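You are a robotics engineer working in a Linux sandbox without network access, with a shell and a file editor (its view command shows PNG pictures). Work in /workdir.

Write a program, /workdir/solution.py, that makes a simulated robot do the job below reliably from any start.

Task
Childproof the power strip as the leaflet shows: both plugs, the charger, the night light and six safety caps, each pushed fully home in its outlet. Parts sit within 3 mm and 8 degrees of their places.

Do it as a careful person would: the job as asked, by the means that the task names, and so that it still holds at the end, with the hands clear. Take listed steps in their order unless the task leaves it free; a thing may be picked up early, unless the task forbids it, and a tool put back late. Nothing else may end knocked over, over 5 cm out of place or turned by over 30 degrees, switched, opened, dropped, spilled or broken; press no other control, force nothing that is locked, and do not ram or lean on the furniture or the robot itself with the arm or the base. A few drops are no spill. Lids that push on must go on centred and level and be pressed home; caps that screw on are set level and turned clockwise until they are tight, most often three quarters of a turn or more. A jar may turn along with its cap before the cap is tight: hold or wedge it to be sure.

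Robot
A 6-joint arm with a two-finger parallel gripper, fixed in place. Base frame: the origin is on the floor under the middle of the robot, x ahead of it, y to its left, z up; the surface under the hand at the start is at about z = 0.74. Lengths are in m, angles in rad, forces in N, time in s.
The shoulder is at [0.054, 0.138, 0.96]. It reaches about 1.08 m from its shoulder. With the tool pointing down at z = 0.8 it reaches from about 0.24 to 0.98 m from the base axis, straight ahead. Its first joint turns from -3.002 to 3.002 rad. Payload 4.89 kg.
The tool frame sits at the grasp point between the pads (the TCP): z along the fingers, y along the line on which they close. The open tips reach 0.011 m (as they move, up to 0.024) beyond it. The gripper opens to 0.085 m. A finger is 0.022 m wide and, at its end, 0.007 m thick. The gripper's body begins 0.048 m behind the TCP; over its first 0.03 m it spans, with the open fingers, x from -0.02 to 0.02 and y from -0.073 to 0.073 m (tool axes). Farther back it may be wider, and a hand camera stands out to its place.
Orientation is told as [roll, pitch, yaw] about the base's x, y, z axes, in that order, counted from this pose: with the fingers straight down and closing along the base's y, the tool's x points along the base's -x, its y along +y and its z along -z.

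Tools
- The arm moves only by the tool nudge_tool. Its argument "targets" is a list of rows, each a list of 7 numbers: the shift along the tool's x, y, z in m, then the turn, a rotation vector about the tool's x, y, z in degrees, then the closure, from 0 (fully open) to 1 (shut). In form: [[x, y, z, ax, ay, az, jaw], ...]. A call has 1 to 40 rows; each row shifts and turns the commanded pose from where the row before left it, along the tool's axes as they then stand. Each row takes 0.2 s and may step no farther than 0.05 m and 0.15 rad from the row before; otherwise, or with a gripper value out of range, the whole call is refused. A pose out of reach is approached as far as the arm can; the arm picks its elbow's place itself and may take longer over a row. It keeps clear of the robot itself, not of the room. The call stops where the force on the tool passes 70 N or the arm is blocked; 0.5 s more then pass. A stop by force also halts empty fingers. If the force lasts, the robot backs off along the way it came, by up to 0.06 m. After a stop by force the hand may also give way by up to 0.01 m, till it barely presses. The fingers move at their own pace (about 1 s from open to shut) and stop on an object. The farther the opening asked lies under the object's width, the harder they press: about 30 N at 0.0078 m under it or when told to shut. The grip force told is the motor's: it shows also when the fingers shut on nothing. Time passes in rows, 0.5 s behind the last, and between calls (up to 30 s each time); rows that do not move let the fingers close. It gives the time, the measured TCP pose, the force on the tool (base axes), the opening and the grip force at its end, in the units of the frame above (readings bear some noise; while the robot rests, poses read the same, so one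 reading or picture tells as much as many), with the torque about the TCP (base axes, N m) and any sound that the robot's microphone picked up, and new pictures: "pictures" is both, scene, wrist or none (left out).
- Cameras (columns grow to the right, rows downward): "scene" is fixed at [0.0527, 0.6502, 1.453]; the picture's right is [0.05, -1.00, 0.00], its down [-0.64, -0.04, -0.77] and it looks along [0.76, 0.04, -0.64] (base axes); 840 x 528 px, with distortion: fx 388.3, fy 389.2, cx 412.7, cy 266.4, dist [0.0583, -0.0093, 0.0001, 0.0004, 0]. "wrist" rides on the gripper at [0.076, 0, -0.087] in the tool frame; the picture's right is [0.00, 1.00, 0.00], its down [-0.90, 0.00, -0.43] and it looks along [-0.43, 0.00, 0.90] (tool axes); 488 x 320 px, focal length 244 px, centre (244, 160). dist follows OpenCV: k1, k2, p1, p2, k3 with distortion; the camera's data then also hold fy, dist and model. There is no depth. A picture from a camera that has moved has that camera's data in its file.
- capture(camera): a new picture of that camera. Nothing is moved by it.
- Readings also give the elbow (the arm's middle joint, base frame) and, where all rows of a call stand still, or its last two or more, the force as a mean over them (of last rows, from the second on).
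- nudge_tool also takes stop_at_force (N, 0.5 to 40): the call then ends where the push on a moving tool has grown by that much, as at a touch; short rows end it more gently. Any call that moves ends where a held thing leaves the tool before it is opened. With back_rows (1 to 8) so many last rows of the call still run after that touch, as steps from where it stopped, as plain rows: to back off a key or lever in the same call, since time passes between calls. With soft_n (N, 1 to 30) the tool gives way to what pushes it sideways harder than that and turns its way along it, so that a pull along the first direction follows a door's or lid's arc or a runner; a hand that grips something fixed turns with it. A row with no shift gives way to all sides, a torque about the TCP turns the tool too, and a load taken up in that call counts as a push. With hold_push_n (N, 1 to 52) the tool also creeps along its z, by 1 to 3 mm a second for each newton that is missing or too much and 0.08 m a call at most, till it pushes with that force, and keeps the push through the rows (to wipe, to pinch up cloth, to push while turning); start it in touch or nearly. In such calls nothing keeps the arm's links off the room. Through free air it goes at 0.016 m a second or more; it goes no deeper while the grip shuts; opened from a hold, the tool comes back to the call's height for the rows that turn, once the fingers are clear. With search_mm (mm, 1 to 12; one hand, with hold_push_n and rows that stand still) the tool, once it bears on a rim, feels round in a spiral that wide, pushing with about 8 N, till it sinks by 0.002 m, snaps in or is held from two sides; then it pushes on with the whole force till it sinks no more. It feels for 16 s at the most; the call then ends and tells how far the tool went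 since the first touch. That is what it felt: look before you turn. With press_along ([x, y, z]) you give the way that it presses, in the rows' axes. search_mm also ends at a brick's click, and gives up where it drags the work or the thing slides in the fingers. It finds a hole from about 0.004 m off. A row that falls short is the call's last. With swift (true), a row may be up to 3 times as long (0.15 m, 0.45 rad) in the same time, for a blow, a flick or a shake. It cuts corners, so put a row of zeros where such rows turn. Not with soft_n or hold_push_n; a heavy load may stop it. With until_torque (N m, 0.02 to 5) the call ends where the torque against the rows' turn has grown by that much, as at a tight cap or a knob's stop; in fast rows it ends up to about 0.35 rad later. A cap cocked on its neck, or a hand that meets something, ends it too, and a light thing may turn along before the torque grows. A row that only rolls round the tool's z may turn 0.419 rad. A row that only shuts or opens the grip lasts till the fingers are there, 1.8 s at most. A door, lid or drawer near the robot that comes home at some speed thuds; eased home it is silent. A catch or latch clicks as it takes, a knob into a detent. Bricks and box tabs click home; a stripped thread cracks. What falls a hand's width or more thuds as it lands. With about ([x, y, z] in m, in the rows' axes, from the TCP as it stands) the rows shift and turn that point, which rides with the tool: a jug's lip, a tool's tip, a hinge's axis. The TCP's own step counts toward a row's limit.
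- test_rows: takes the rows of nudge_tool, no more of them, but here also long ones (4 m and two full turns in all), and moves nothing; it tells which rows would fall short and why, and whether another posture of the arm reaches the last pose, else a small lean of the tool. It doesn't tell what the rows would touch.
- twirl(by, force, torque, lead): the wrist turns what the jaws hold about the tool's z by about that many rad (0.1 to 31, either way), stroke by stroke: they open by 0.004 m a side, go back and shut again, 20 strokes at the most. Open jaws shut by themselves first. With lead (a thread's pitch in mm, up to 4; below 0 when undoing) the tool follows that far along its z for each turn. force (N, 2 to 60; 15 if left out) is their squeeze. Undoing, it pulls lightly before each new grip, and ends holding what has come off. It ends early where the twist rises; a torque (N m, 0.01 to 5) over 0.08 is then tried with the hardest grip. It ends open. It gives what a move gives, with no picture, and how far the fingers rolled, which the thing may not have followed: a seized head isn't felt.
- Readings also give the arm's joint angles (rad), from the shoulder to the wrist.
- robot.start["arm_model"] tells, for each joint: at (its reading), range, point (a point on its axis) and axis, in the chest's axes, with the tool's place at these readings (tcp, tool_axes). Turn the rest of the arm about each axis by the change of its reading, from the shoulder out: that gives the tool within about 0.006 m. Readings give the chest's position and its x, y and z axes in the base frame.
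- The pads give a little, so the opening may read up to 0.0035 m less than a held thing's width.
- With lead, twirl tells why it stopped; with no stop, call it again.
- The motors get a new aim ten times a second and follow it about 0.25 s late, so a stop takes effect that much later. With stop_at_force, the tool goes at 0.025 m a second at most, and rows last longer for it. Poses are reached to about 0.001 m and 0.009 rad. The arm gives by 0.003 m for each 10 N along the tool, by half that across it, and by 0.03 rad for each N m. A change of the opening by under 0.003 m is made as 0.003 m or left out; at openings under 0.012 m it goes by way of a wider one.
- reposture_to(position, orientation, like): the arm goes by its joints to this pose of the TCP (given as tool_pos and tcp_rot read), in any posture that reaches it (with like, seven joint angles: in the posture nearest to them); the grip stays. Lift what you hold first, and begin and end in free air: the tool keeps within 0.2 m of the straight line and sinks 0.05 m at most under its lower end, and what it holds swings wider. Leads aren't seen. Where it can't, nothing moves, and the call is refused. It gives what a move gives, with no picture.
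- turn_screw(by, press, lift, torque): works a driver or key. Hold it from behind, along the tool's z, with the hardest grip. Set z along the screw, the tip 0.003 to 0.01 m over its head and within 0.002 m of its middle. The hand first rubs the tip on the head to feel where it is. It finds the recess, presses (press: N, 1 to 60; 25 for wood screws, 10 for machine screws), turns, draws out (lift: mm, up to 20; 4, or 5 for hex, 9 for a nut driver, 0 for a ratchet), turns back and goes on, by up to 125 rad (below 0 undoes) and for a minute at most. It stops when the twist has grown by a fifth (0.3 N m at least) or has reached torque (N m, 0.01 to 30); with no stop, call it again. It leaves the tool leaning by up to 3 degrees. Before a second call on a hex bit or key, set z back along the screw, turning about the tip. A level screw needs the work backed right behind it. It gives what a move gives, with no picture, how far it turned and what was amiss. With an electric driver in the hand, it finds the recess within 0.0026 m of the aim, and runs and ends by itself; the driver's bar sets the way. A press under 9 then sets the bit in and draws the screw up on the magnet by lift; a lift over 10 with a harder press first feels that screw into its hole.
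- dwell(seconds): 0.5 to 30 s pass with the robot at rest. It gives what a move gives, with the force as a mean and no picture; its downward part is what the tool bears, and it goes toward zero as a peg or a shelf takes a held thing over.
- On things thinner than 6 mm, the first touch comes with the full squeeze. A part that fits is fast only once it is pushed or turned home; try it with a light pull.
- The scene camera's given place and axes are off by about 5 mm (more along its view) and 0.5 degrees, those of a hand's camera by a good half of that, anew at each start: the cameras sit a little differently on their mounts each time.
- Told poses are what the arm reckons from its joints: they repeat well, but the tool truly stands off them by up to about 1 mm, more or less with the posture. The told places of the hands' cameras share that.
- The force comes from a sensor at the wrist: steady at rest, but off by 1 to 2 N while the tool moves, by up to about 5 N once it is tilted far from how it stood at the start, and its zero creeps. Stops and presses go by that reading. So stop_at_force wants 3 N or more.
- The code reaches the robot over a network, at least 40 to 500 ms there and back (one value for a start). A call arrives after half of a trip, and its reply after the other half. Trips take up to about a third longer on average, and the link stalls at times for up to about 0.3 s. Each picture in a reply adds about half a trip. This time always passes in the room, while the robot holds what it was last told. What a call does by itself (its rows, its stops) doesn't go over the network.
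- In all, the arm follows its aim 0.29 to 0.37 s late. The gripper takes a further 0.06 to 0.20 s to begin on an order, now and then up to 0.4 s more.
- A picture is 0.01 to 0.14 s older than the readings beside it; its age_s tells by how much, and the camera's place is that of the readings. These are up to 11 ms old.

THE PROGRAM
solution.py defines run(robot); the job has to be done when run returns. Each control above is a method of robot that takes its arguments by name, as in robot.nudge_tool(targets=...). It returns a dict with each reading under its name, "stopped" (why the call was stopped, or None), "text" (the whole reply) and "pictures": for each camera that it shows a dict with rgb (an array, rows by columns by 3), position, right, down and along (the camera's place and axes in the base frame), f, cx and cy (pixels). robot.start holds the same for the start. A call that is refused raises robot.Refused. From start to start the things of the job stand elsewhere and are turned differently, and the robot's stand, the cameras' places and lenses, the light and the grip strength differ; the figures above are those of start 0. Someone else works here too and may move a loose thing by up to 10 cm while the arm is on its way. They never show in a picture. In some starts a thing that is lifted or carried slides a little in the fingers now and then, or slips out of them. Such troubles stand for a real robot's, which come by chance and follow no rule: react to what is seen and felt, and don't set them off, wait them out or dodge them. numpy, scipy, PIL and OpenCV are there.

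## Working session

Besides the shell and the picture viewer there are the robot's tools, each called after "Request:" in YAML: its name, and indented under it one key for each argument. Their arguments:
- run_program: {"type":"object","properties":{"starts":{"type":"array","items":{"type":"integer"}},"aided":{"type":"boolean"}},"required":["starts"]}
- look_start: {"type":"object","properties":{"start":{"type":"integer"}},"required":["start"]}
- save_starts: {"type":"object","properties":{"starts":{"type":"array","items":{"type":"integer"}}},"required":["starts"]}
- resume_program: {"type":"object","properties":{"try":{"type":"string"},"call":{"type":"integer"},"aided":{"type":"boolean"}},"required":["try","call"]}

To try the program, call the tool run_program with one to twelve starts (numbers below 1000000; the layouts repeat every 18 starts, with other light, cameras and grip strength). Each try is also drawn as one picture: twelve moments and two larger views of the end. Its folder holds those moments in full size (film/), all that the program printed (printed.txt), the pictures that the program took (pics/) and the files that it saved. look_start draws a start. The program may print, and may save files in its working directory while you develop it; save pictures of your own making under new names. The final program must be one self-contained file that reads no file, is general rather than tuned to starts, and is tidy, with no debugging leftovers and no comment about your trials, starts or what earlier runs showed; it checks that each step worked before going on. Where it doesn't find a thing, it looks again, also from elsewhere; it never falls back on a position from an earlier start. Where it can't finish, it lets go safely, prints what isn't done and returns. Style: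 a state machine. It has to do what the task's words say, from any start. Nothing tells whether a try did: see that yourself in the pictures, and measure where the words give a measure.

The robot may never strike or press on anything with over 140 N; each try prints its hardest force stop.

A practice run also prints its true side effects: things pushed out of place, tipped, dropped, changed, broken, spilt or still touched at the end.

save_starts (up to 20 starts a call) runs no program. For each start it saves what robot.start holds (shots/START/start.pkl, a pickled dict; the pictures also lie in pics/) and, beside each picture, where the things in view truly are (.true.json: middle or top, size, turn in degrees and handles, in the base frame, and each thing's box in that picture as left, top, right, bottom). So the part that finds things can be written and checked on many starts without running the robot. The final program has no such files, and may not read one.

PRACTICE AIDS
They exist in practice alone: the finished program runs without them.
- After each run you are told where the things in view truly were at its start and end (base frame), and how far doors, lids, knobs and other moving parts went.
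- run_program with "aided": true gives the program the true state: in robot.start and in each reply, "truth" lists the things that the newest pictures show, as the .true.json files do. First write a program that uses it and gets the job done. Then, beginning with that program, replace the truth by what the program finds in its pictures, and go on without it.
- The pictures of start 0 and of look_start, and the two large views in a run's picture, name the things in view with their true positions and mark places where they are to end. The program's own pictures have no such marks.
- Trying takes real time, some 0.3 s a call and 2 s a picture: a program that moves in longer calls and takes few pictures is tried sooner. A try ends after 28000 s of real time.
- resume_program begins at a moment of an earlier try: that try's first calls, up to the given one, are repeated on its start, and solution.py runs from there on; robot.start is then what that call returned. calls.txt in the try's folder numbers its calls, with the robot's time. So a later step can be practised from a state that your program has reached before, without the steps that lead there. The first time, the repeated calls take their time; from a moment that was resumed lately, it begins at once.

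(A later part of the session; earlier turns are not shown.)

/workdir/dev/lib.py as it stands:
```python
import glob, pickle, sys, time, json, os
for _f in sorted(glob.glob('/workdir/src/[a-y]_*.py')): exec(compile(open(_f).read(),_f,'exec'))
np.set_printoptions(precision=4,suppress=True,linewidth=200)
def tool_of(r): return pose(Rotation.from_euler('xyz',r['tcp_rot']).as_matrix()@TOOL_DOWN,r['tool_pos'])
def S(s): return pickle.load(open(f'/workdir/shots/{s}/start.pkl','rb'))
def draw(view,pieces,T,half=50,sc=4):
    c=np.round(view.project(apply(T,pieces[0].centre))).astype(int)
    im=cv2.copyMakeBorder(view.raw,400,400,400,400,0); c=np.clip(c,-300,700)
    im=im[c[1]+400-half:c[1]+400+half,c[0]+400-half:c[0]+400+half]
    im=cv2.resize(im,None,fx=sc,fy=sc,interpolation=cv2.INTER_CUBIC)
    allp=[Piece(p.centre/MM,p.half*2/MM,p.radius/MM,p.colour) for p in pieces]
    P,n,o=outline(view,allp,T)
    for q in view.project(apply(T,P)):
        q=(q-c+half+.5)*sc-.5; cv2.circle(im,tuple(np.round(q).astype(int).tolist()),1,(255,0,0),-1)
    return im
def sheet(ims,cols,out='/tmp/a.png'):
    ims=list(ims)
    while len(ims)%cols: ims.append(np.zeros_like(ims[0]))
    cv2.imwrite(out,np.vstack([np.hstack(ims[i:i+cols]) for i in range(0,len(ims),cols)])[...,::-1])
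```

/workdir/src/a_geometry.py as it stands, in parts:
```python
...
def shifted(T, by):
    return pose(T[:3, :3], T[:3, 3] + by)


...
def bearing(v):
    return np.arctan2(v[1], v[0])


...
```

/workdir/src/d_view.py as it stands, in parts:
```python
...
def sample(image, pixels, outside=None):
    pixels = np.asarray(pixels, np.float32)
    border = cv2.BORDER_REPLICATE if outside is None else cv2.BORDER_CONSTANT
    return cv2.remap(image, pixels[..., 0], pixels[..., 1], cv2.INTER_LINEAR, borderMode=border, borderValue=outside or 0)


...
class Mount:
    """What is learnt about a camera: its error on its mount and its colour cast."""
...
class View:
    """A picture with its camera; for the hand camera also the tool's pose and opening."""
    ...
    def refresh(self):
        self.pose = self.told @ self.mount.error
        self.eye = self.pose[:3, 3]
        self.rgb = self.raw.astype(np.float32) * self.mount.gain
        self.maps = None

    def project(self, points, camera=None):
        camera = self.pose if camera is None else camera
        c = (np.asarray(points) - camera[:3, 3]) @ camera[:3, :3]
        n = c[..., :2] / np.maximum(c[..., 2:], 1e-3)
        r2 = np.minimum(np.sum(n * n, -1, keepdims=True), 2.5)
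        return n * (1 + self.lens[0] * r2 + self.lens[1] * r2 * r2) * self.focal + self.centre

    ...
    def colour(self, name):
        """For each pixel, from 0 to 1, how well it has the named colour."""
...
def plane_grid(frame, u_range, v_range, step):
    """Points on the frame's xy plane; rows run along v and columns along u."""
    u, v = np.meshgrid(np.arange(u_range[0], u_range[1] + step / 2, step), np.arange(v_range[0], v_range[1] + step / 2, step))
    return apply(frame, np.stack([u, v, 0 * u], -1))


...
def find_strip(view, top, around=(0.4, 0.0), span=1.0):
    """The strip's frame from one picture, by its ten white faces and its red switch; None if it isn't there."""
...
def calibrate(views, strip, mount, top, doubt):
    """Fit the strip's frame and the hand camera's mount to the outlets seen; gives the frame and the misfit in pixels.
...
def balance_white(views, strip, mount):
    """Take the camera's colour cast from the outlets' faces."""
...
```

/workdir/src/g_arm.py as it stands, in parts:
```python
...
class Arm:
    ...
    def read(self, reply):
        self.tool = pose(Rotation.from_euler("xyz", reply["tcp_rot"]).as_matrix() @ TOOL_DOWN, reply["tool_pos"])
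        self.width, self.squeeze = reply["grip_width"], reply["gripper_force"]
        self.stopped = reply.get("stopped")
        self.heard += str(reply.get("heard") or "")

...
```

View /tmp/a.png

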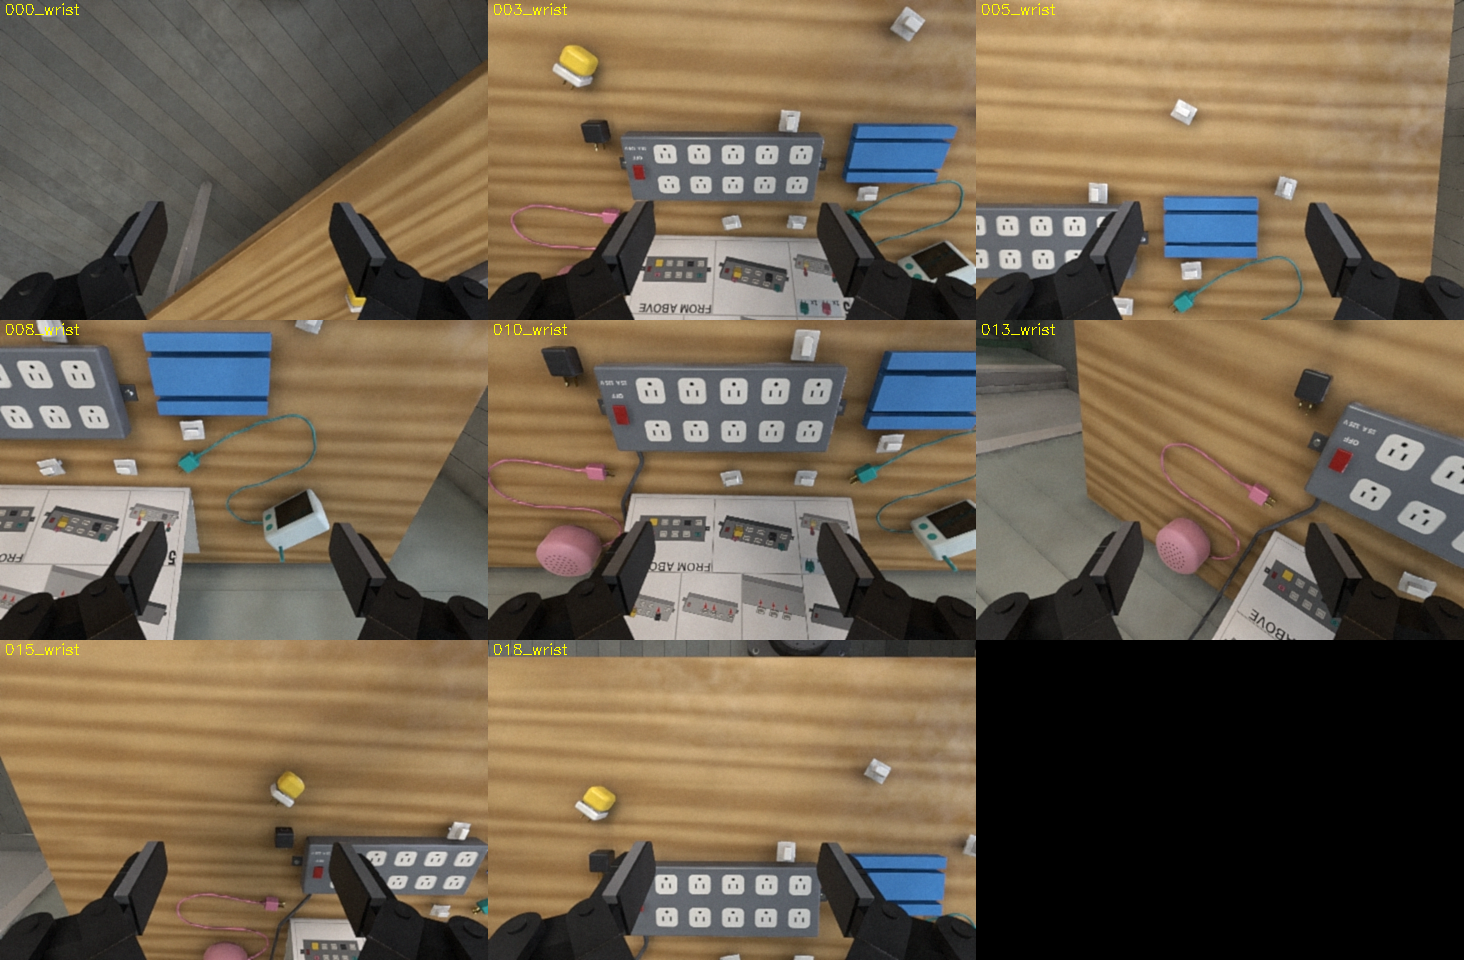

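View /workdir/start0/pics/000_scene.png

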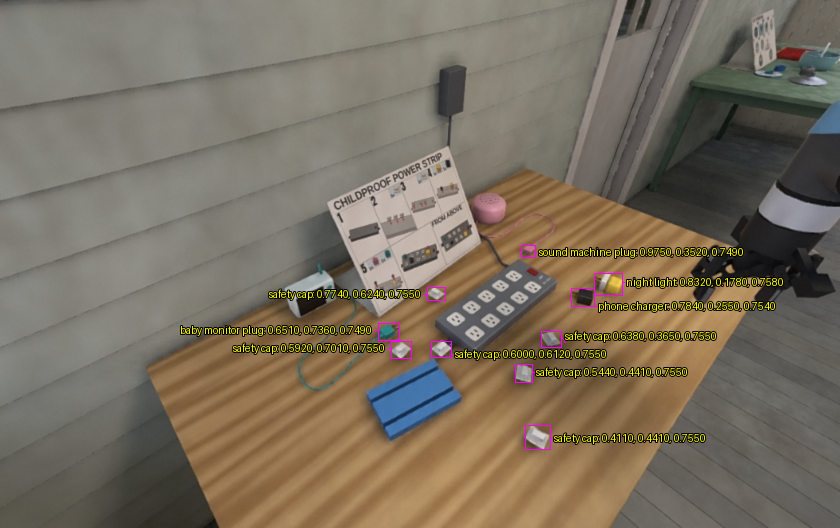

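Request:
run_program:
  starts: [0,1,2,4,5,6,7,8,9]
  aided: true

```text
start 0: the program ran to its end; ended at 22 s after 14 calls; force stops 0; side effects: none; picture: runs/010_start0/film.png
truly, at the start (base frame, m): safety cap middle [0.411, 0.441, 0.755], turned -123.0 degrees; safety cap middle [0.638, 0.365, 0.755], turned -164.0 degrees; safety cap middle [0.6, 0.612, 0.755], turned 137.0 degrees; safety cap middle [0.592, 0.701, 0.755], turned -38.0 degrees; safety cap middle [0.774, 0.624, 0.755], turned -131.0 degrees; safety cap middle [0.544, 0.441, 0.755], turned 164.0 degrees; phone charger middle [0.784, 0.255, 0.754], turned -19.0 degrees; night light middle [0.832, 0.178, 0.758], turned -32.0 degrees; baby monitor plug middle [0.651, 0.736, 0.749], turned -138.0 degrees; sound machine plug middle [0.975, 0.352, 0.749], turned 51.0 degrees
truly, at the end (base frame, m): safety cap middle [0.411, 0.441, 0.755], turned -123.0 degrees; safety cap middle [0.638, 0.365, 0.755], turned -164.0 degrees; safety cap middle [0.6, 0.612, 0.755], turned 137.0 degrees; safety cap middle [0.592, 0.701, 0.755], turned -38.0 degrees; safety cap middle [0.774, 0.624, 0.755], turned -131.0 degrees; safety cap middle [0.544, 0.441, 0.755], turned 164.0 degrees; phone charger middle [0.784, 0.255, 0.754], turned -19.0 degrees; night light middle [0.832, 0.178, 0.758], turned -32.0 degrees; baby monitor plug middle [0.651, 0.736, 0.749], turned -138.0 degrees; sound machine plug middle [0.975, 0.352, 0.749], turned 51.0 degrees; cap holder middle [0.484, 0.668, 0.75], turned -58.0 degrees

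start 1: the program ran to its end; ended at 21 s after 14 calls; force stops 0; side effects: none; picture: runs/010_start1/film.png
truly, at the start (base frame, m): safety cap middle [0.47, 0.684, 0.755], turned -107.0 degrees; safety cap middle [0.248, 0.495, 0.755], turned -134.0 degrees; safety cap middle [0.551, 0.364, 0.755], turned 124.0 degrees; safety cap middle [0.485, 0.774, 0.755], turned 47.0 degrees; safety cap middle [0.443, 0.325, 0.755], turned 27.0 degrees; safety cap middle [0.722, 0.548, 0.755], turned 49.0 degrees; phone charger middle [0.822, 0.202, 0.754], turned -14.0 degrees; night light middle [0.859, 0.296, 0.758], turned -52.0 degrees; baby monitor plug middle [0.519, 0.644, 0.749], turned -129.0 degrees; sound machine plug middle [0.947, 0.236, 0.749], turned 63.0 degrees
truly, at the end (base frame, m): safety cap middle [0.47, 0.684, 0.755], turned -107.0 degrees; safety cap middle [0.248, 0.495, 0.755], turned -134.0 degrees; safety cap middle [0.551, 0.364, 0.755], turned 124.0 degrees; safety cap middle [0.485, 0.774, 0.755], turned 47.0 degrees; safety cap middle [0.443, 0.325, 0.755], turned 27.0 degrees; safety cap middle [0.722, 0.548, 0.755], turned 49.0 degrees; phone charger middle [0.822, 0.202, 0.754], turned -14.0 degrees; night light middle [0.859, 0.296, 0.758], turned -52.0 degrees; baby monitor plug middle [0.519, 0.644, 0.749], turned -129.0 degrees; sound machine plug middle [0.947, 0.236, 0.749], turned 63.0 degrees; cap holder middle [0.414, 0.626, 0.75], turned -45.0 degrees

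start 2: the program ran to its end; ended at 22 s after 14 calls; force stops 0; side effects: none; picture: runs/010_start2/film.png
truly, at the start (base frame, m): safety cap middle [0.367, 0.619, 0.755], turned -104.0 degrees; safety cap middle [0.578, 0.569, 0.751], turned 50.0 degrees; safety cap middle [0.562, 0.441, 0.755], turned -67.0 degrees; safety cap middle [0.626, 0.801, 0.755], turned 116.0 degrees; safety cap middle [0.502, 0.467, 0.755], turned 118.0 degrees; safety cap middle [0.697, 0.314, 0.755], turned 23.0 degrees; phone charger middle [0.809, 0.258, 0.754], turned -60.0 degrees; night light middle [0.859, 0.143, 0.758], turned -89.0 degrees; baby monitor plug middle [0.692, 0.659, 0.749], turned -114.0 degrees; sound machine plug middle [1.02, 0.282, 0.749], turned 54.0 degrees
truly, at the end (base frame, m): safety cap middle [0.367, 0.619, 0.755], turned -104.0 degrees; safety cap middle [0.578, 0.569, 0.751], turned 50.0 degrees; safety cap middle [0.562, 0.441, 0.755], turned -67.0 degrees; safety cap middle [0.626, 0.801, 0.755], turned 116.0 degrees; safety cap middle [0.502, 0.467, 0.755], turned 118.0 degrees; safety cap middle [0.697, 0.314, 0.755], turned 23.0 degrees; phone charger middle [0.809, 0.258, 0.754], turned -60.0 degrees; night light middle [0.859, 0.143, 0.758], turned -89.0 degrees; baby monitor plug middle [0.692, 0.659, 0.749], turned -114.0 degrees; sound machine plug middle [1.02, 0.282, 0.749], turned 54.0 degrees; cap holder middle [0.52, 0.661, 0.75], turned -45.0 degrees

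start 4: the program ran to its end; ended at 24 s after 14 calls; force stops 0; side effects: none; picture: runs/010_start4/film.png
truly, at the start (base frame, m): safety cap middle [0.713, 0.569, 0.755], turned 91.0 degrees; safety cap middle [0.705, 0.345, 0.755], turned -48.0 degrees; safety cap middle [0.891, 0.486, 0.755], turned 174.0 degrees; safety cap middle [0.833, 0.541, 0.755], turned 43.0 degrees; safety cap middle [0.506, 0.411, 0.755], turned 22.0 degrees; safety cap middle [0.637, 0.419, 0.755], turned -155.0 degrees; phone charger middle [0.883, 0.187, 0.754], turned -16.0 degrees; night light middle [1.066, 0.094, 0.758], turned -37.0 degrees; baby monitor plug middle [0.755, 0.658, 0.749], turned -124.0 degrees; sound machine plug middle [1.074, 0.218, 0.749], turned 48.0 degrees
truly, at the end (base frame, m): safety cap middle [0.713, 0.569, 0.755], turned 91.0 degrees; safety cap middle [0.705, 0.345, 0.755], turned -48.0 degrees; safety cap middle [0.891, 0.486, 0.755], turned 174.0 degrees; safety cap middle [0.833, 0.541, 0.755], turned 43.0 degrees; safety cap middle [0.506, 0.411, 0.755], turned 22.0 degrees; safety cap middle [0.637, 0.419, 0.755], turned -155.0 degrees; phone charger middle [0.883, 0.187, 0.754], turned -16.0 degrees; night light middle [1.066, 0.094, 0.758], turned -37.0 degrees; baby monitor plug middle [0.755, 0.658, 0.749], turned -124.0 degrees; sound machine plug middle [1.074, 0.218, 0.749], turned 48.0 degrees

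start 5: the program ran to its end; ended at 22 s after 14 calls; force stops 0; side effects: none; picture: runs/010_start5/film.png
truly, at the start (base frame, m): safety cap middle [0.345, 0.697, 0.751], turned 16.0 degrees; safety cap middle [0.587, 0.329, 0.755], turned 111.0 degrees; safety cap middle [0.325, 0.427, 0.755], turned -122.0 degrees; safety cap middle [0.487, 0.824, 0.755], turned 24.0 degrees; safety cap middle [0.53, 0.384, 0.755], turned 77.0 degrees; safety cap middle [0.456, 0.424, 0.755], turned 138.0 degrees; phone charger middle [0.645, 0.241, 0.754], turned -9.0 degrees; night light middle [0.684, 0.167, 0.758], turned -37.0 degrees; baby monitor plug middle [0.488, 0.733, 0.749], turned -142.0 degrees; sound machine plug middle [0.874, 0.259, 0.749], turned 47.0 degrees
truly, at the end (base frame, m): safety cap middle [0.345, 0.697, 0.751], turned 16.0 degrees; safety cap middle [0.587, 0.329, 0.755], turned 111.0 degrees; safety cap middle [0.325, 0.427, 0.755], turned -122.0 degrees; safety cap middle [0.487, 0.824, 0.755], turned 24.0 degrees; safety cap middle [0.53, 0.384, 0.755], turned 77.0 degrees; safety cap middle [0.456, 0.424, 0.755], turned 138.0 degrees; phone charger middle [0.645, 0.241, 0.754], turned -9.0 degrees; night light middle [0.684, 0.167, 0.758], turned -37.0 degrees; baby monitor plug middle [0.488, 0.733, 0.749], turned -142.0 degrees; sound machine plug middle [0.874, 0.259, 0.749], turned 47.0 degrees; cap holder middle [0.432, 0.628, 0.75], turned -54.0 degrees

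start 6: the program ran to its end; ended at 26 s after 14 calls; force stops 0; side effects: none; picture: runs/010_start6/film.png
truly, at the start (base frame, m): safety cap middle [0.388, 0.576, 0.755], turned 117.0 degrees; safety cap middle [0.707, 0.631, 0.755], turned 60.0 degrees; safety cap middle [0.452, 0.435, 0.755], turned -142.0 degrees; safety cap middle [0.596, 0.377, 0.755], turned 73.0 degrees; safety cap middle [0.763, 0.577, 0.755], turned 78.0 degrees; safety cap middle [0.346, 0.743, 0.755], turned -40.0 degrees; phone charger middle [0.839, 0.306, 0.754], turned -40.0 degrees; night light middle [0.759, 0.182, 0.758], turned -26.0 degrees; baby monitor plug middle [0.552, 0.753, 0.749], turned -141.0 degrees; sound machine plug middle [0.89, 0.369, 0.749], turned 38.0 degrees; cap holder middle [0.459, 0.651, 0.75], turned -43.0 degrees
truly, at the end (base frame, m): safety cap middle [0.388, 0.576, 0.755], turned 117.0 degrees; safety cap middle [0.707, 0.631, 0.755], turned 60.0 degrees; safety cap middle [0.452, 0.435, 0.755], turned -142.0 degrees; safety cap middle [0.596, 0.377, 0.755], turned 73.0 degrees; safety cap middle [0.763, 0.577, 0.755], turned 78.0 degrees; safety cap middle [0.346, 0.743, 0.755], turned -40.0 degrees; phone charger middle [0.839, 0.306, 0.754], turned -40.0 degrees; night light middle [0.759, 0.182, 0.758], turned -26.0 degrees; baby monitor plug middle [0.552, 0.753, 0.749], turned -141.0 degrees; sound machine plug middle [0.89, 0.369, 0.749], turned 38.0 degrees; cap holder middle [0.459, 0.651, 0.75], turned -43.0 degrees

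start 7: the program ran to its end; ended at 21 s after 14 calls; force stops 0; side effects: none; picture: runs/010_start7/film.png
truly, at the start (base frame, m): safety cap middle [0.431, 0.414, 0.755], turned -135.0 degrees; safety cap middle [0.55, 0.358, 0.755], turned -40.0 degrees; safety cap middle [0.596, 0.281, 0.755], turned 38.0 degrees; safety cap middle [0.39, 0.341, 0.755], turned 17.0 degrees; safety cap middle [0.557, 0.798, 0.754], turned 90.0 degrees; safety cap middle [0.348, 0.406, 0.755], turned -141.0 degrees; phone charger middle [0.904, 0.116, 0.754], turned -5.0 degrees; night light middle [0.854, -0.017, 0.758], turned -31.0 degrees; baby monitor plug middle [0.595, 0.63, 0.749], turned -153.0 degrees; sound machine plug middle [1.007, 0.145, 0.749], turned 57.0 degrees
truly, at the end (base frame, m): safety cap middle [0.431, 0.414, 0.755], turned -135.0 degrees; safety cap middle [0.55, 0.358, 0.755], turned -40.0 degrees; safety cap middle [0.596, 0.281, 0.755], turned 38.0 degrees; safety cap middle [0.39, 0.341, 0.755], turned 17.0 degrees; safety cap middle [0.557, 0.798, 0.754], turned 90.0 degrees; safety cap middle [0.348, 0.406, 0.755], turned -141.0 degrees; phone charger middle [0.904, 0.116, 0.754], turned -5.0 degrees; night light middle [0.854, -0.017, 0.758], turned -31.0 degrees; baby monitor plug middle [0.595, 0.63, 0.749], turned -153.0 degrees; sound machine plug middle [1.007, 0.145, 0.749], turned 57.0 degrees; cap holder middle [0.52, 0.524, 0.75], turned -29.0 degrees

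start 8: the program ran to its end; ended at 28 s after 14 calls; force stops 0; side effects: none; picture: runs/010_start8/film.png
truly, at the start (base frame, m): safety cap middle [0.601, 0.6, 0.753], turned 106.0 degrees; safety cap middle [0.345, 0.661, 0.755], turned -153.0 degrees; safety cap middle [0.573, 0.371, 0.755], turned 141.0 degrees; safety cap middle [0.448, 0.533, 0.755], turned 23.0 degrees; safety cap middle [0.415, 0.432, 0.755], turned -141.0 degrees; safety cap middle [0.664, 0.381, 0.755], turned -88.0 degrees; phone charger middle [0.749, 0.239, 0.754], turned -40.0 degrees; night light middle [1.019, 0.261, 0.758], turned -69.0 degrees; baby monitor plug middle [0.582, 0.725, 0.749], turned -142.0 degrees; sound machine plug middle [0.962, 0.345, 0.749], turned 49.0 degrees; cap holder middle [0.52, 0.661, 0.75], turned -45.0 degrees
truly, at the end (base frame, m): safety cap middle [0.601, 0.6, 0.753], turned 106.0 degrees; safety cap middle [0.345, 0.661, 0.755], turned -153.0 degrees; safety cap middle [0.573, 0.371, 0.755], turned 141.0 degrees; safety cap middle [0.448, 0.533, 0.755], turned 23.0 degrees; safety cap middle [0.415, 0.432, 0.755], turned -141.0 degrees; safety cap middle [0.664, 0.381, 0.755], turned -88.0 degrees; phone charger middle [0.749, 0.239, 0.754], turned -40.0 degrees; night light middle [1.019, 0.261, 0.758], turned -69.0 degrees; baby monitor plug middle [0.582, 0.725, 0.749], turned -142.0 degrees; sound machine plug middle [0.962, 0.345, 0.749], turned 49.0 degrees; cap holder middle [0.52, 0.661, 0.75], turned -45.0 degrees; leaflet middle [0.886, 0.668, 0.873], turned -44.0 degrees

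start 9: the program ran to its end; ended at 20 s after 14 calls; force stops 0; side effects: none; picture: runs/010_start9/film.png
truly, at the start (base frame, m): safety cap middle [0.539, 0.754, 0.755], turned -170.0 degrees; safety cap middle [0.651, 0.395, 0.755], turned -131.0 degrees; safety cap middle [0.694, 0.36, 0.755], turned 2.0 degrees; safety cap middle [0.606, 0.68, 0.755], turned -53.0 degrees; safety cap middle [0.617, 0.471, 0.755], turned 118.0 degrees; safety cap middle [0.816, 0.572, 0.755], turned 143.0 degrees; phone charger middle [0.85, 0.229, 0.754], turned -24.0 degrees; baby monitor plug middle [0.617, 0.767, 0.749], turned -154.0 degrees; sound machine plug middle [1.005, 0.325, 0.749], turned 62.0 degrees; cap holder middle [0.493, 0.586, 0.75], turned -14.0 degrees
truly, at the end (base frame, m): safety cap middle [0.539, 0.754, 0.755], turned -170.0 degrees; safety cap middle [0.651, 0.395, 0.755], turned -131.0 degrees; safety cap middle [0.694, 0.36, 0.755], turned 2.0 degrees; safety cap middle [0.606, 0.68, 0.755], turned -53.0 degrees; safety cap middle [0.617, 0.471, 0.755], turned 118.0 degrees; safety cap middle [0.816, 0.572, 0.755], turned 143.0 degrees; phone charger middle [0.85, 0.229, 0.754], turned -24.0 degrees; night light middle [1.053, 0.226, 0.758], turned -75.0 degrees; baby monitor plug middle [0.617, 0.767, 0.749], turned -154.0 degrees; sound machine plug middle [1.005, 0.325, 0.749], turned 62.0 degrees; cap holder middle [0.493, 0.586, 0.75], turned -14.0 degrees
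```

Request:
run_program:
  starts: [3,10,11,12,13,14,15,16,17]
  aided: true

```text
start 3: the program ran to its end; ended at 24 s after 14 calls; force stops 0; side effects: none; picture: runs/011_start3/film.png
truly, at the start (base frame, m): safety cap middle [0.483, 0.42, 0.755], turned 107.0 degrees; safety cap middle [0.895, 0.493, 0.755], turned 149.0 degrees; safety cap middle [0.803, 0.583, 0.755], turned -49.0 degrees; safety cap middle [0.45, 0.63, 0.755], turned 29.0 degrees; safety cap middle [0.684, 0.413, 0.755], turned -138.0 degrees; safety cap middle [0.669, 0.622, 0.755], turned 139.0 degrees; phone charger middle [0.928, 0.208, 0.754], turned -45.0 degrees; night light middle [0.858, 0.13, 0.758], turned -82.0 degrees; baby monitor plug middle [0.726, 0.655, 0.749], turned -98.0 degrees; sound machine plug middle [1.058, 0.32, 0.749], turned 39.0 degrees
truly, at the end (base frame, m): safety cap middle [0.483, 0.42, 0.755], turned 107.0 degrees; safety cap middle [0.895, 0.493, 0.755], turned 149.0 degrees; safety cap middle [0.803, 0.583, 0.755], turned -49.0 degrees; safety cap middle [0.45, 0.63, 0.755], turned 29.0 degrees; safety cap middle [0.684, 0.413, 0.755], turned -138.0 degrees; safety cap middle [0.669, 0.622, 0.755], turned 139.0 degrees; phone charger middle [0.928, 0.208, 0.754], turned -45.0 degrees; night light middle [0.858, 0.13, 0.758], turned -82.0 degrees; baby monitor plug middle [0.726, 0.655, 0.749], turned -98.0 degrees; sound machine plug middle [1.058, 0.32, 0.749], turned 39.0 degrees; cap holder middle [0.59, 0.591, 0.75], turned -45.0 degrees

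start 10: the program ran to its end; ended at 21 s after 14 calls; force stops 0; side effects: none; picture: runs/011_start10/film.png
truly, at the start (base frame, m): safety cap middle [0.675, 0.206, 0.755], turned 105.0 degrees; safety cap middle [0.508, 0.466, 0.755], turned -118.0 degrees; safety cap middle [0.779, 0.456, 0.755], turned -29.0 degrees; safety cap middle [0.582, 0.268, 0.755], turned -5.0 degrees; safety cap middle [0.646, 0.573, 0.755], turned 47.0 degrees; safety cap middle [0.388, 0.501, 0.755], turned 162.0 degrees; phone charger middle [0.871, 0.191, 0.754], turned -41.0 degrees; night light middle [0.9, 0.061, 0.758], turned -87.0 degrees; baby monitor plug middle [0.621, 0.644, 0.749], turned -126.0 degrees; sound machine plug middle [0.974, 0.226, 0.749], turned 60.0 degrees
truly, at the end (base frame, m): safety cap middle [0.675, 0.206, 0.755], turned 105.0 degrees; safety cap middle [0.508, 0.466, 0.755], turned -118.0 degrees; safety cap middle [0.779, 0.456, 0.755], turned -29.0 degrees; safety cap middle [0.582, 0.268, 0.755], turned -5.0 degrees; safety cap middle [0.646, 0.573, 0.755], turned 47.0 degrees; safety cap middle [0.388, 0.501, 0.755], turned 162.0 degrees; phone charger middle [0.871, 0.191, 0.754], turned -41.0 degrees; night light middle [0.9, 0.061, 0.758], turned -87.0 degrees; baby monitor plug middle [0.621, 0.644, 0.749], turned -126.0 degrees; sound machine plug middle [0.974, 0.226, 0.749], turned 60.0 degrees

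start 11: the program ran to its end; ended at 20 s after 14 calls; force stops 0; side effects: none; picture: runs/011_start11/film.png
truly, at the start (base frame, m): safety cap middle [0.514, 0.402, 0.755], turned -144.0 degrees; safety cap middle [0.61, 0.619, 0.755], turned -21.0 degrees; safety cap middle [0.233, 0.548, 0.755], turned 106.0 degrees; safety cap middle [0.282, 0.477, 0.755], turned 97.0 degrees; safety cap middle [0.738, 0.545, 0.755], turned 18.0 degrees; safety cap middle [0.635, 0.266, 0.755], turned -17.0 degrees; phone charger middle [0.703, 0.126, 0.754], turned -8.0 degrees; night light middle [0.968, 0.147, 0.758], turned -81.0 degrees; baby monitor plug middle [0.535, 0.682, 0.749], turned -152.0 degrees; sound machine plug middle [0.895, 0.277, 0.749], turned 23.0 degrees; cap holder middle [0.436, 0.601, 0.75], turned -45.0 degrees
truly, at the end (base frame, m): safety cap middle [0.514, 0.402, 0.755], turned -144.0 degrees; safety cap middle [0.61, 0.619, 0.755], turned -21.0 degrees; safety cap middle [0.233, 0.548, 0.755], turned 106.0 degrees; safety cap middle [0.282, 0.477, 0.755], turned 97.0 degrees; safety cap middle [0.738, 0.545, 0.755], turned 18.0 degrees; safety cap middle [0.635, 0.266, 0.755], turned -17.0 degrees; phone charger middle [0.703, 0.126, 0.754], turned -8.0 degrees; night light middle [0.968, 0.147, 0.758], turned -81.0 degrees; baby monitor plug middle [0.535, 0.682, 0.749], turned -152.0 degrees; sound machine plug middle [0.895, 0.277, 0.749], turned 23.0 degrees; cap holder middle [0.436, 0.601, 0.75], turned -45.0 degrees

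start 12: the program ran to its end; ended at 27 s after 14 calls; force stops 0; side effects: none; picture: runs/011_start12/film.png
truly, at the start (base frame, m): safety cap middle [0.347, 0.468, 0.755], turned -160.0 degrees; safety cap middle [0.613, 0.675, 0.755], turned 35.0 degrees; safety cap middle [0.77, 0.517, 0.755], turned 69.0 degrees; safety cap middle [0.445, 0.494, 0.755], turned -129.0 degrees; safety cap middle [0.291, 0.747, 0.755], turned -88.0 degrees; safety cap middle [0.608, 0.366, 0.755], turned -143.0 degrees; phone charger middle [0.85, 0.284, 0.754], turned -8.0 degrees; night light middle [0.748, 0.206, 0.758], turned -76.0 degrees; baby monitor plug middle [0.527, 0.727, 0.749], turned -115.0 degrees; sound machine plug middle [0.907, 0.339, 0.749], turned 25.0 degrees
truly, at the end (base frame, m): safety cap middle [0.347, 0.468, 0.755], turned -160.0 degrees; safety cap middle [0.613, 0.675, 0.755], turned 35.0 degrees; safety cap middle [0.77, 0.517, 0.755], turned 69.0 degrees; safety cap middle [0.445, 0.494, 0.755], turned -129.0 degrees; safety cap middle [0.291, 0.747, 0.755], turned -88.0 degrees; safety cap middle [0.608, 0.366, 0.755], turned -143.0 degrees; phone charger middle [0.85, 0.284, 0.754], turned -8.0 degrees; night light middle [0.748, 0.206, 0.758], turned -76.0 degrees; baby monitor plug middle [0.527, 0.727, 0.749], turned -115.0 degrees; cap holder middle [0.442, 0.671, 0.75], turned -49.0 degrees

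start 13: the program ran to its end; ended at 23 s after 14 calls; force stops 0; side effects: none; picture: runs/011_start13/film.png
truly, at the start (base frame, m): safety cap middle [0.767, 0.611, 0.755], turned -142.0 degrees; safety cap middle [0.63, 0.334, 0.755], turned 108.0 degrees; safety cap middle [0.584, 0.456, 0.755], turned -150.0 degrees; safety cap middle [0.667, 0.38, 0.755], turned 59.0 degrees; safety cap middle [0.455, 0.513, 0.755], turned 121.0 degrees; safety cap middle [0.422, 0.733, 0.755], turned 105.0 degrees; phone charger middle [0.881, 0.167, 0.754], turned 2.0 degrees; night light middle [1.012, 0.132, 0.758], turned -33.0 degrees; baby monitor plug middle [0.638, 0.696, 0.749], turned -99.0 degrees; sound machine plug middle [1.001, 0.308, 0.749], turned 46.0 degrees
truly, at the end (base frame, m): safety cap middle [0.767, 0.611, 0.755], turned -142.0 degrees; safety cap middle [0.63, 0.334, 0.755], turned 108.0 degrees; safety cap middle [0.584, 0.456, 0.755], turned -150.0 degrees; safety cap middle [0.667, 0.38, 0.755], turned 59.0 degrees; safety cap middle [0.455, 0.513, 0.755], turned 121.0 degrees; safety cap middle [0.422, 0.733, 0.755], turned 105.0 degrees; phone charger middle [0.881, 0.167, 0.754], turned 2.0 degrees; night light middle [1.012, 0.132, 0.758], turned -33.0 degrees; baby monitor plug middle [0.638, 0.696, 0.749], turned -99.0 degrees; sound machine plug middle [1.001, 0.308, 0.749], turned 46.0 degrees; cap holder middle [0.555, 0.626, 0.75], turned -45.0 degrees

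start 14: the program ran to its end; ended at 23 s after 14 calls; force stops 0; side effects: none; picture: runs/011_start14/film.png
truly, at the start (base frame, m): safety cap middle [0.423, 0.369, 0.755], turned 40.0 degrees; safety cap middle [0.508, 0.362, 0.755], turned 2.0 degrees; safety cap middle [0.658, 0.257, 0.755], turned 167.0 degrees; safety cap middle [0.69, 0.539, 0.755], turned 125.0 degrees; safety cap middle [0.596, 0.683, 0.755], turned 83.0 degrees; safety cap middle [0.336, 0.528, 0.755], turned 171.0 degrees; phone charger middle [0.829, 0.097, 0.754], turned -4.0 degrees; night light middle [0.956, 0.038, 0.758], turned -48.0 degrees; baby monitor plug middle [0.597, 0.604, 0.749], turned -131.0 degrees; sound machine plug middle [1.047, 0.252, 0.749], turned 27.0 degrees; cap holder middle [0.527, 0.543, 0.75], turned -40.0 degrees
truly, at the end (base frame, m): safety cap middle [0.423, 0.369, 0.755], turned 40.0 degrees; safety cap middle [0.508, 0.362, 0.755], turned 2.0 degrees; safety cap middle [0.658, 0.257, 0.755], turned 167.0 degrees; safety cap middle [0.69, 0.539, 0.755], turned 125.0 degrees; safety cap middle [0.596, 0.683, 0.755], turned 83.0 degrees; safety cap middle [0.336, 0.528, 0.755], turned 171.0 degrees; phone charger middle [0.829, 0.097, 0.754], turned -4.0 degrees; night light middle [0.956, 0.038, 0.758], turned -48.0 degrees; baby monitor plug middle [0.597, 0.604, 0.749], turned -131.0 degrees; sound machine plug middle [1.047, 0.252, 0.749], turned 27.0 degrees; cap holder middle [0.527, 0.543, 0.75], turned -40.0 degrees

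start 15: the program ran to its end; ended at 20 s after 14 calls; force stops 0; side effects: none; picture: runs/011_start15/film.png
truly, at the start (base frame, m): safety cap middle [0.254, 0.574, 0.755], turned 71.0 degrees; safety cap middle [0.256, 0.681, 0.755], turned -59.0 degrees; safety cap middle [0.392, 0.376, 0.755], turned 132.0 degrees; safety cap middle [0.602, 0.621, 0.755], turned 149.0 degrees; safety cap middle [0.426, 0.432, 0.755], turned 62.0 degrees; safety cap middle [0.593, 0.317, 0.755], turned -157.0 degrees; phone charger middle [0.81, 0.202, 0.754], turned -57.0 degrees; night light middle [0.838, 0.3, 0.758], turned -96.0 degrees; baby monitor plug middle [0.548, 0.698, 0.749], turned -141.0 degrees; sound machine plug middle [0.904, 0.35, 0.749], turned 35.0 degrees
truly, at the end (base frame, m): safety cap middle [0.254, 0.574, 0.755], turned 71.0 degrees; safety cap middle [0.256, 0.681, 0.755], turned -59.0 degrees; safety cap middle [0.392, 0.376, 0.755], turned 132.0 degrees; safety cap middle [0.602, 0.621, 0.755], turned 149.0 degrees; safety cap middle [0.426, 0.432, 0.755], turned 62.0 degrees; safety cap middle [0.593, 0.317, 0.755], turned -157.0 degrees; phone charger middle [0.81, 0.202, 0.754], turned -57.0 degrees; night light middle [0.838, 0.3, 0.758], turned -96.0 degrees; baby monitor plug middle [0.548, 0.698, 0.749], turned -141.0 degrees; sound machine plug middle [0.904, 0.35, 0.749], turned 35.0 degrees; cap holder middle [0.418, 0.625, 0.75], turned -47.0 degrees

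start 16: the program ran to its end; ended at 21 s after 14 calls; force stops 0; side effects: none; picture: runs/011_start16/film.png
truly, at the start (base frame, m): safety cap middle [0.418, 0.796, 0.755], turned 147.0 degrees; safety cap middle [0.374, 0.501, 0.755], turned -139.0 degrees; safety cap middle [0.618, 0.678, 0.755], turned 23.0 degrees; safety cap middle [0.372, 0.602, 0.755], turned 163.0 degrees; safety cap middle [0.51, 0.723, 0.754], turned 76.0 degrees; safety cap middle [0.621, 0.345, 0.755], turned -161.0 degrees; phone charger middle [0.85, 0.259, 0.754], turned -39.0 degrees; night light middle [0.943, 0.24, 0.758], turned -66.0 degrees; baby monitor plug middle [0.549, 0.753, 0.749], turned -119.0 degrees; sound machine plug middle [0.914, 0.38, 0.749], turned 36.0 degrees
truly, at the end (base frame, m): safety cap middle [0.418, 0.796, 0.755], turned 147.0 degrees; safety cap middle [0.374, 0.501, 0.755], turned -139.0 degrees; safety cap middle [0.618, 0.678, 0.755], turned 23.0 degrees; safety cap middle [0.372, 0.602, 0.755], turned 163.0 degrees; safety cap middle [0.51, 0.723, 0.754], turned 76.0 degrees; safety cap middle [0.621, 0.345, 0.755], turned -161.0 degrees; phone charger middle [0.85, 0.259, 0.754], turned -39.0 degrees; night light middle [0.943, 0.24, 0.758], turned -66.0 degrees; baby monitor plug middle [0.549, 0.753, 0.749], turned -119.0 degrees; sound machine plug middle [0.914, 0.38, 0.749], turned 36.0 degrees; cap holder middle [0.449, 0.661, 0.75], turned -45.0 degrees

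start 17: the program ran to its end; ended at 23 s after 14 calls; force stops 0; side effects: none; picture: runs/011_start17/film.png
truly, at the start (base frame, m): safety cap middle [0.382, 0.296, 0.755], turned -166.0 degrees; safety cap middle [0.62, 0.144, 0.755], turned -72.0 degrees; safety cap middle [0.547, 0.269, 0.755], turned -175.0 degrees; safety cap middle [0.59, 0.575, 0.755], turned -56.0 degrees; safety cap middle [0.758, 0.391, 0.755], turned 50.0 degrees; safety cap middle [0.357, 0.505, 0.755], turned 20.0 degrees; phone charger middle [0.824, 0.089, 0.754], turned -19.0 degrees; night light middle [0.978, 0.031, 0.758], turned -62.0 degrees; baby monitor plug middle [0.634, 0.518, 0.749], turned -123.0 degrees; sound machine plug middle [0.924, 0.127, 0.749], turned 52.0 degrees
truly, at the end (base frame, m): safety cap middle [0.382, 0.296, 0.755], turned -166.0 degrees; safety cap middle [0.62, 0.144, 0.755], turned -72.0 degrees; safety cap middle [0.547, 0.269, 0.755], turned -175.0 degrees; safety cap middle [0.59, 0.575, 0.755], turned -56.0 degrees; safety cap middle [0.758, 0.391, 0.755], turned 50.0 degrees; safety cap middle [0.357, 0.505, 0.755], turned 20.0 degrees; phone charger middle [0.824, 0.089, 0.754], turned -19.0 degrees; night light middle [0.978, 0.031, 0.758], turned -62.0 degrees; baby monitor plug middle [0.634, 0.518, 0.749], turned -123.0 degrees; sound machine plug middle [0.924, 0.127, 0.749], turned 52.0 degrees; cap holder middle [0.485, 0.467, 0.75], turned -45.0 degrees
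```

```bash
cd /workdir
cat > dev/sv.py <<'E'
exec(open('/workdir/dev/lib.py').read())
def logof(s): return pickle.load(open(glob.glob(f'/workdir/runs/01[01]_start{s}/log.pkl')[0],'rb'))
_c='/workdir/dev/sv.pkl'
_cache=pickle.load(open(_c,'rb')) if os.path.exists(_c) else {}
def survey(s):
    log=logof(s); m=Mount()
    if s in _cache: m.error,m.gain,strip=_cache[s]
    views=[View(p,m,t,w) for p,t,w,tr in log['views']]
    if s not in _cache:
        t0=time.time()
        strip=find_strip(views[0],.772,log['strip'][:3,3],.3)
        strip,mis=calibrate(views,strip,m,.772,.003)
        balance_white(views,strip,m)
        for v in views: v.refresh()
        print(s,len(views),'mis',round(mis,2),strip[:3,3],np.degrees(bearing(strip[:3,0])).round(2),(m.error[:3,3]*1000).round(1),m.gain,round(time.time()-t0,1))
        _cache[s]=(m.error,m.gain,strip); pickle.dump(_cache,open(_c,'wb'))
    return log,views,strip
E
cat > /tmp/x.py <<'E'
exec(open('/workdir/dev/sv.py').read())
ims=[]
for s in range(18):
    log,views,strip=survey(s)
    g=plane_grid(shifted(strip,-Z*.032),(-.8,.7),(-.6,.5),.004)
    w=np.max([sample(v.colour('wood')*~v.colour('hand'),v.project(g),0.0) for v in views],0)
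    seen=np.max([sample((~v.colour('hand')).astype(np.float32),v.project(g),0.0) for v in views],0)
    ims.append((np.dstack([w,w,w+.4*(1-seen)]).clip(0,1)*255).astype(np.uint8)[::-1])
    names={}
    for p,t,w,tr in log['views']:
        for x in tr or []: names[x['name']]=x
    if s in(0,8): print([ (k,v) for k,v in names.items() if 'cap'!=k[-3:] and 'plug' not in k and 'charger' not in k and 'light' not in k])
sheet(ims,4)
E
python3 /tmp/x.py
```

```text
0 7 mis 0.09 [0.735  0.4789 0.7732] -44.98 [ 0.1 -1.  -0.5] [1.0219 0.9983 0.9807] 1.2
[('cap holder', {'name': 'cap holder', 'centre': [0.484, 0.668, 0.75], 'size': [0.16, 0.104, 0.02], 'yaw': -58.0, 'tilt': 0, 'foot_top_z': [0.74, 0.76]}), ('leaflet', {'name': 'leaflet', 'centre': [0.921, 0.696, 0.873], 'size': [0.42, 0.193, 0.265], 'yaw': -41.0, 'tilt': 0, 'foot_top_z': [0.74, 1.005]}), ('baby monitor cord', {'name': 'baby monitor cord', 'centre': [0.622, 0.853, 0.743], 'corners': [[0.781, 0.89, 0.75], [0.513, 0.9, 0.742], [0.506, 0.851, 0.742], [0.768, 0.844, 0.742]], 'top_z': 0.752}), ('baby monitor', {'name': 'baby monitor', 'centre': [0.741, 0.935, 0.792], 'size': [0.11, 0.05, 0.105], 'yaw': -48.0, 'tilt': 0, 'foot_top_z': [0.74, 0.845]}), ('sound machine cord', {'name': 'sound machine cord', 'centre': [1.1, 0.349, 0.743], 'corners': [[1.123, 0.49, 0.75], [1.055, 0.47, 0.742], [1.097, 0.251, 0.742], [1.177, 0.266, 0.742]], 'top_z': 0.752}), ('sound machine', {'name': 'sound machine', 'centre': [1.17, 0.452, 0.773], 'size': [0.11, 0.11, 0.066], 'yaw': -39.0, 'tilt': 0, 'foot_top_z': [0.74, 0.806]})]
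1 7 mis 0.09 [0.6288 0.4463 0.7731] -44.93 [ 0.1  0.8 -0.3] [1.0281 0.9998 0.9733] 1.2
2 7 mis 0.09 [0.7404 0.4776 0.7731] -45.12 [ 0.2 -1.3 -7.2] [0.9945 0.9956 1.0095] 1.2
3 7 mis 0.08 [0.8075 0.409  0.7729] -44.98 [-2.4 -2.  -5.3] [1.0091 1.0003 0.9898] 1.2
4 7 mis 0.1 [0.8085 0.4086 0.7729] -45.0 [-1.2 -1.9  3.4] [1.0148 1.0034 0.9816] 1.2
5 7 mis 0.09 [0.6305 0.4442 0.7734] -45.0 [ 0.  -0.5  1.7] [0.992  0.9985 1.0098] 1.1
6 7 mis 0.13 [0.6651 0.4769 0.7732] -44.96 [ 0.1 -0.3  0.2] [1.0125 0.994  0.9941] 1.2
7 7 mis 0.1 [0.738  0.3404 0.773 ] -44.92 [ 0.4  1.6 -3.8] [1.0077 0.9957 0.9961] 1.1
8 7 mis 0.07 [0.7367 0.4772 0.773 ] -44.96 [-0.1 -1.2 -0.2] [1.0183 1.005  0.9766] 1.1
[('leaflet', {'name': 'leaflet', 'centre': [0.886, 0.668, 0.873], 'size': [0.42, 0.193, 0.265], 'yaw': -44.0, 'tilt': 0, 'foot_top_z': [0.74, 1.005]}), ('cap holder', {'name': 'cap holder', 'centre': [0.52, 0.661, 0.75], 'size': [0.16, 0.104, 0.02], 'yaw': -45.0, 'tilt': 0, 'foot_top_z': [0.74, 0.76]}), ('baby monitor cord', {'name': 'baby monitor cord', 'centre': [0.582, 0.849, 0.743], 'corners': [[0.72, 0.873, 0.752], [0.474, 0.901, 0.742], [0.565, 0.747, 0.749], [0.723, 0.828, 0.742]], 'top_z': 0.752}), ('baby monitor', {'name': 'baby monitor', 'centre': [0.686, 0.917, 0.792], 'size': [0.11, 0.05, 0.105], 'yaw': -52.0, 'tilt': 0, 'foot_top_z': [0.74, 0.845]}), ('sound machine cord', {'name': 'sound machine cord', 'centre': [1.086, 0.339, 0.743], 'corners': [[1.114, 0.478, 0.75], [1.045, 0.461, 0.742], [1.08, 0.24, 0.742], [1.161, 0.253, 0.742]], 'top_z': 0.752}), ('sound machine', {'name': 'sound machine', 'centre': [1.159, 0.439, 0.773], 'size': [0.11, 0.11, 0.066], 'yaw': -41.0, 'tilt': 0, 'foot_top_z': [0.74, 0.806]})]
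9 7 mis 0.1 [0.7379 0.4787 0.7722] -44.91 [0.1 2.3 3.1] [0.9957 1.0087 0.9945] 1.1
10 7 mis 0.09 [0.7021 0.3755 0.7719] -44.97 [0.1 0.2 1.6] [1.0223 0.9934 0.9845] 1.2
11 7 mis 0.11 [0.6677 0.4086 0.7729] -44.98 [-0.1 -1.9  7.6] [0.9882 0.9993 1.0138] 1.1
12 7 mis 0.09 [0.6641 0.4795 0.7733] -44.9 [-0.  -2.6 -2.2] [1.0386 1.0151 0.9492] 1.1
13 7 mis 0.07 [0.7722 0.443  0.772 ] -45.0 [0.  0.4 2.7] [0.937  1.0034 1.0725] 1.1
14 7 mis 0.05 [0.7365 0.3385 0.7731] -45.02 [0.7 1.1 2.8] [0.9793 1.0085 1.0139] 1.1
15 7 mis 0.1 [0.6313 0.4433 0.7727] -45.07 [ 0.   2.8 -3.1] [1.0067 0.9983 0.9938] 1.2
16 7 mis 0.1 [0.6687 0.4775 0.7729] -45.02 [0.2 0.8 7.3] [1.0146 1.0008 0.9835] 1.2
17 7 mis 0.07 [0.7005 0.3017 0.7736] -45.01 [-0.1 -2.5 -0.2] [1.0218 1.005  0.975 ] 1.1
```

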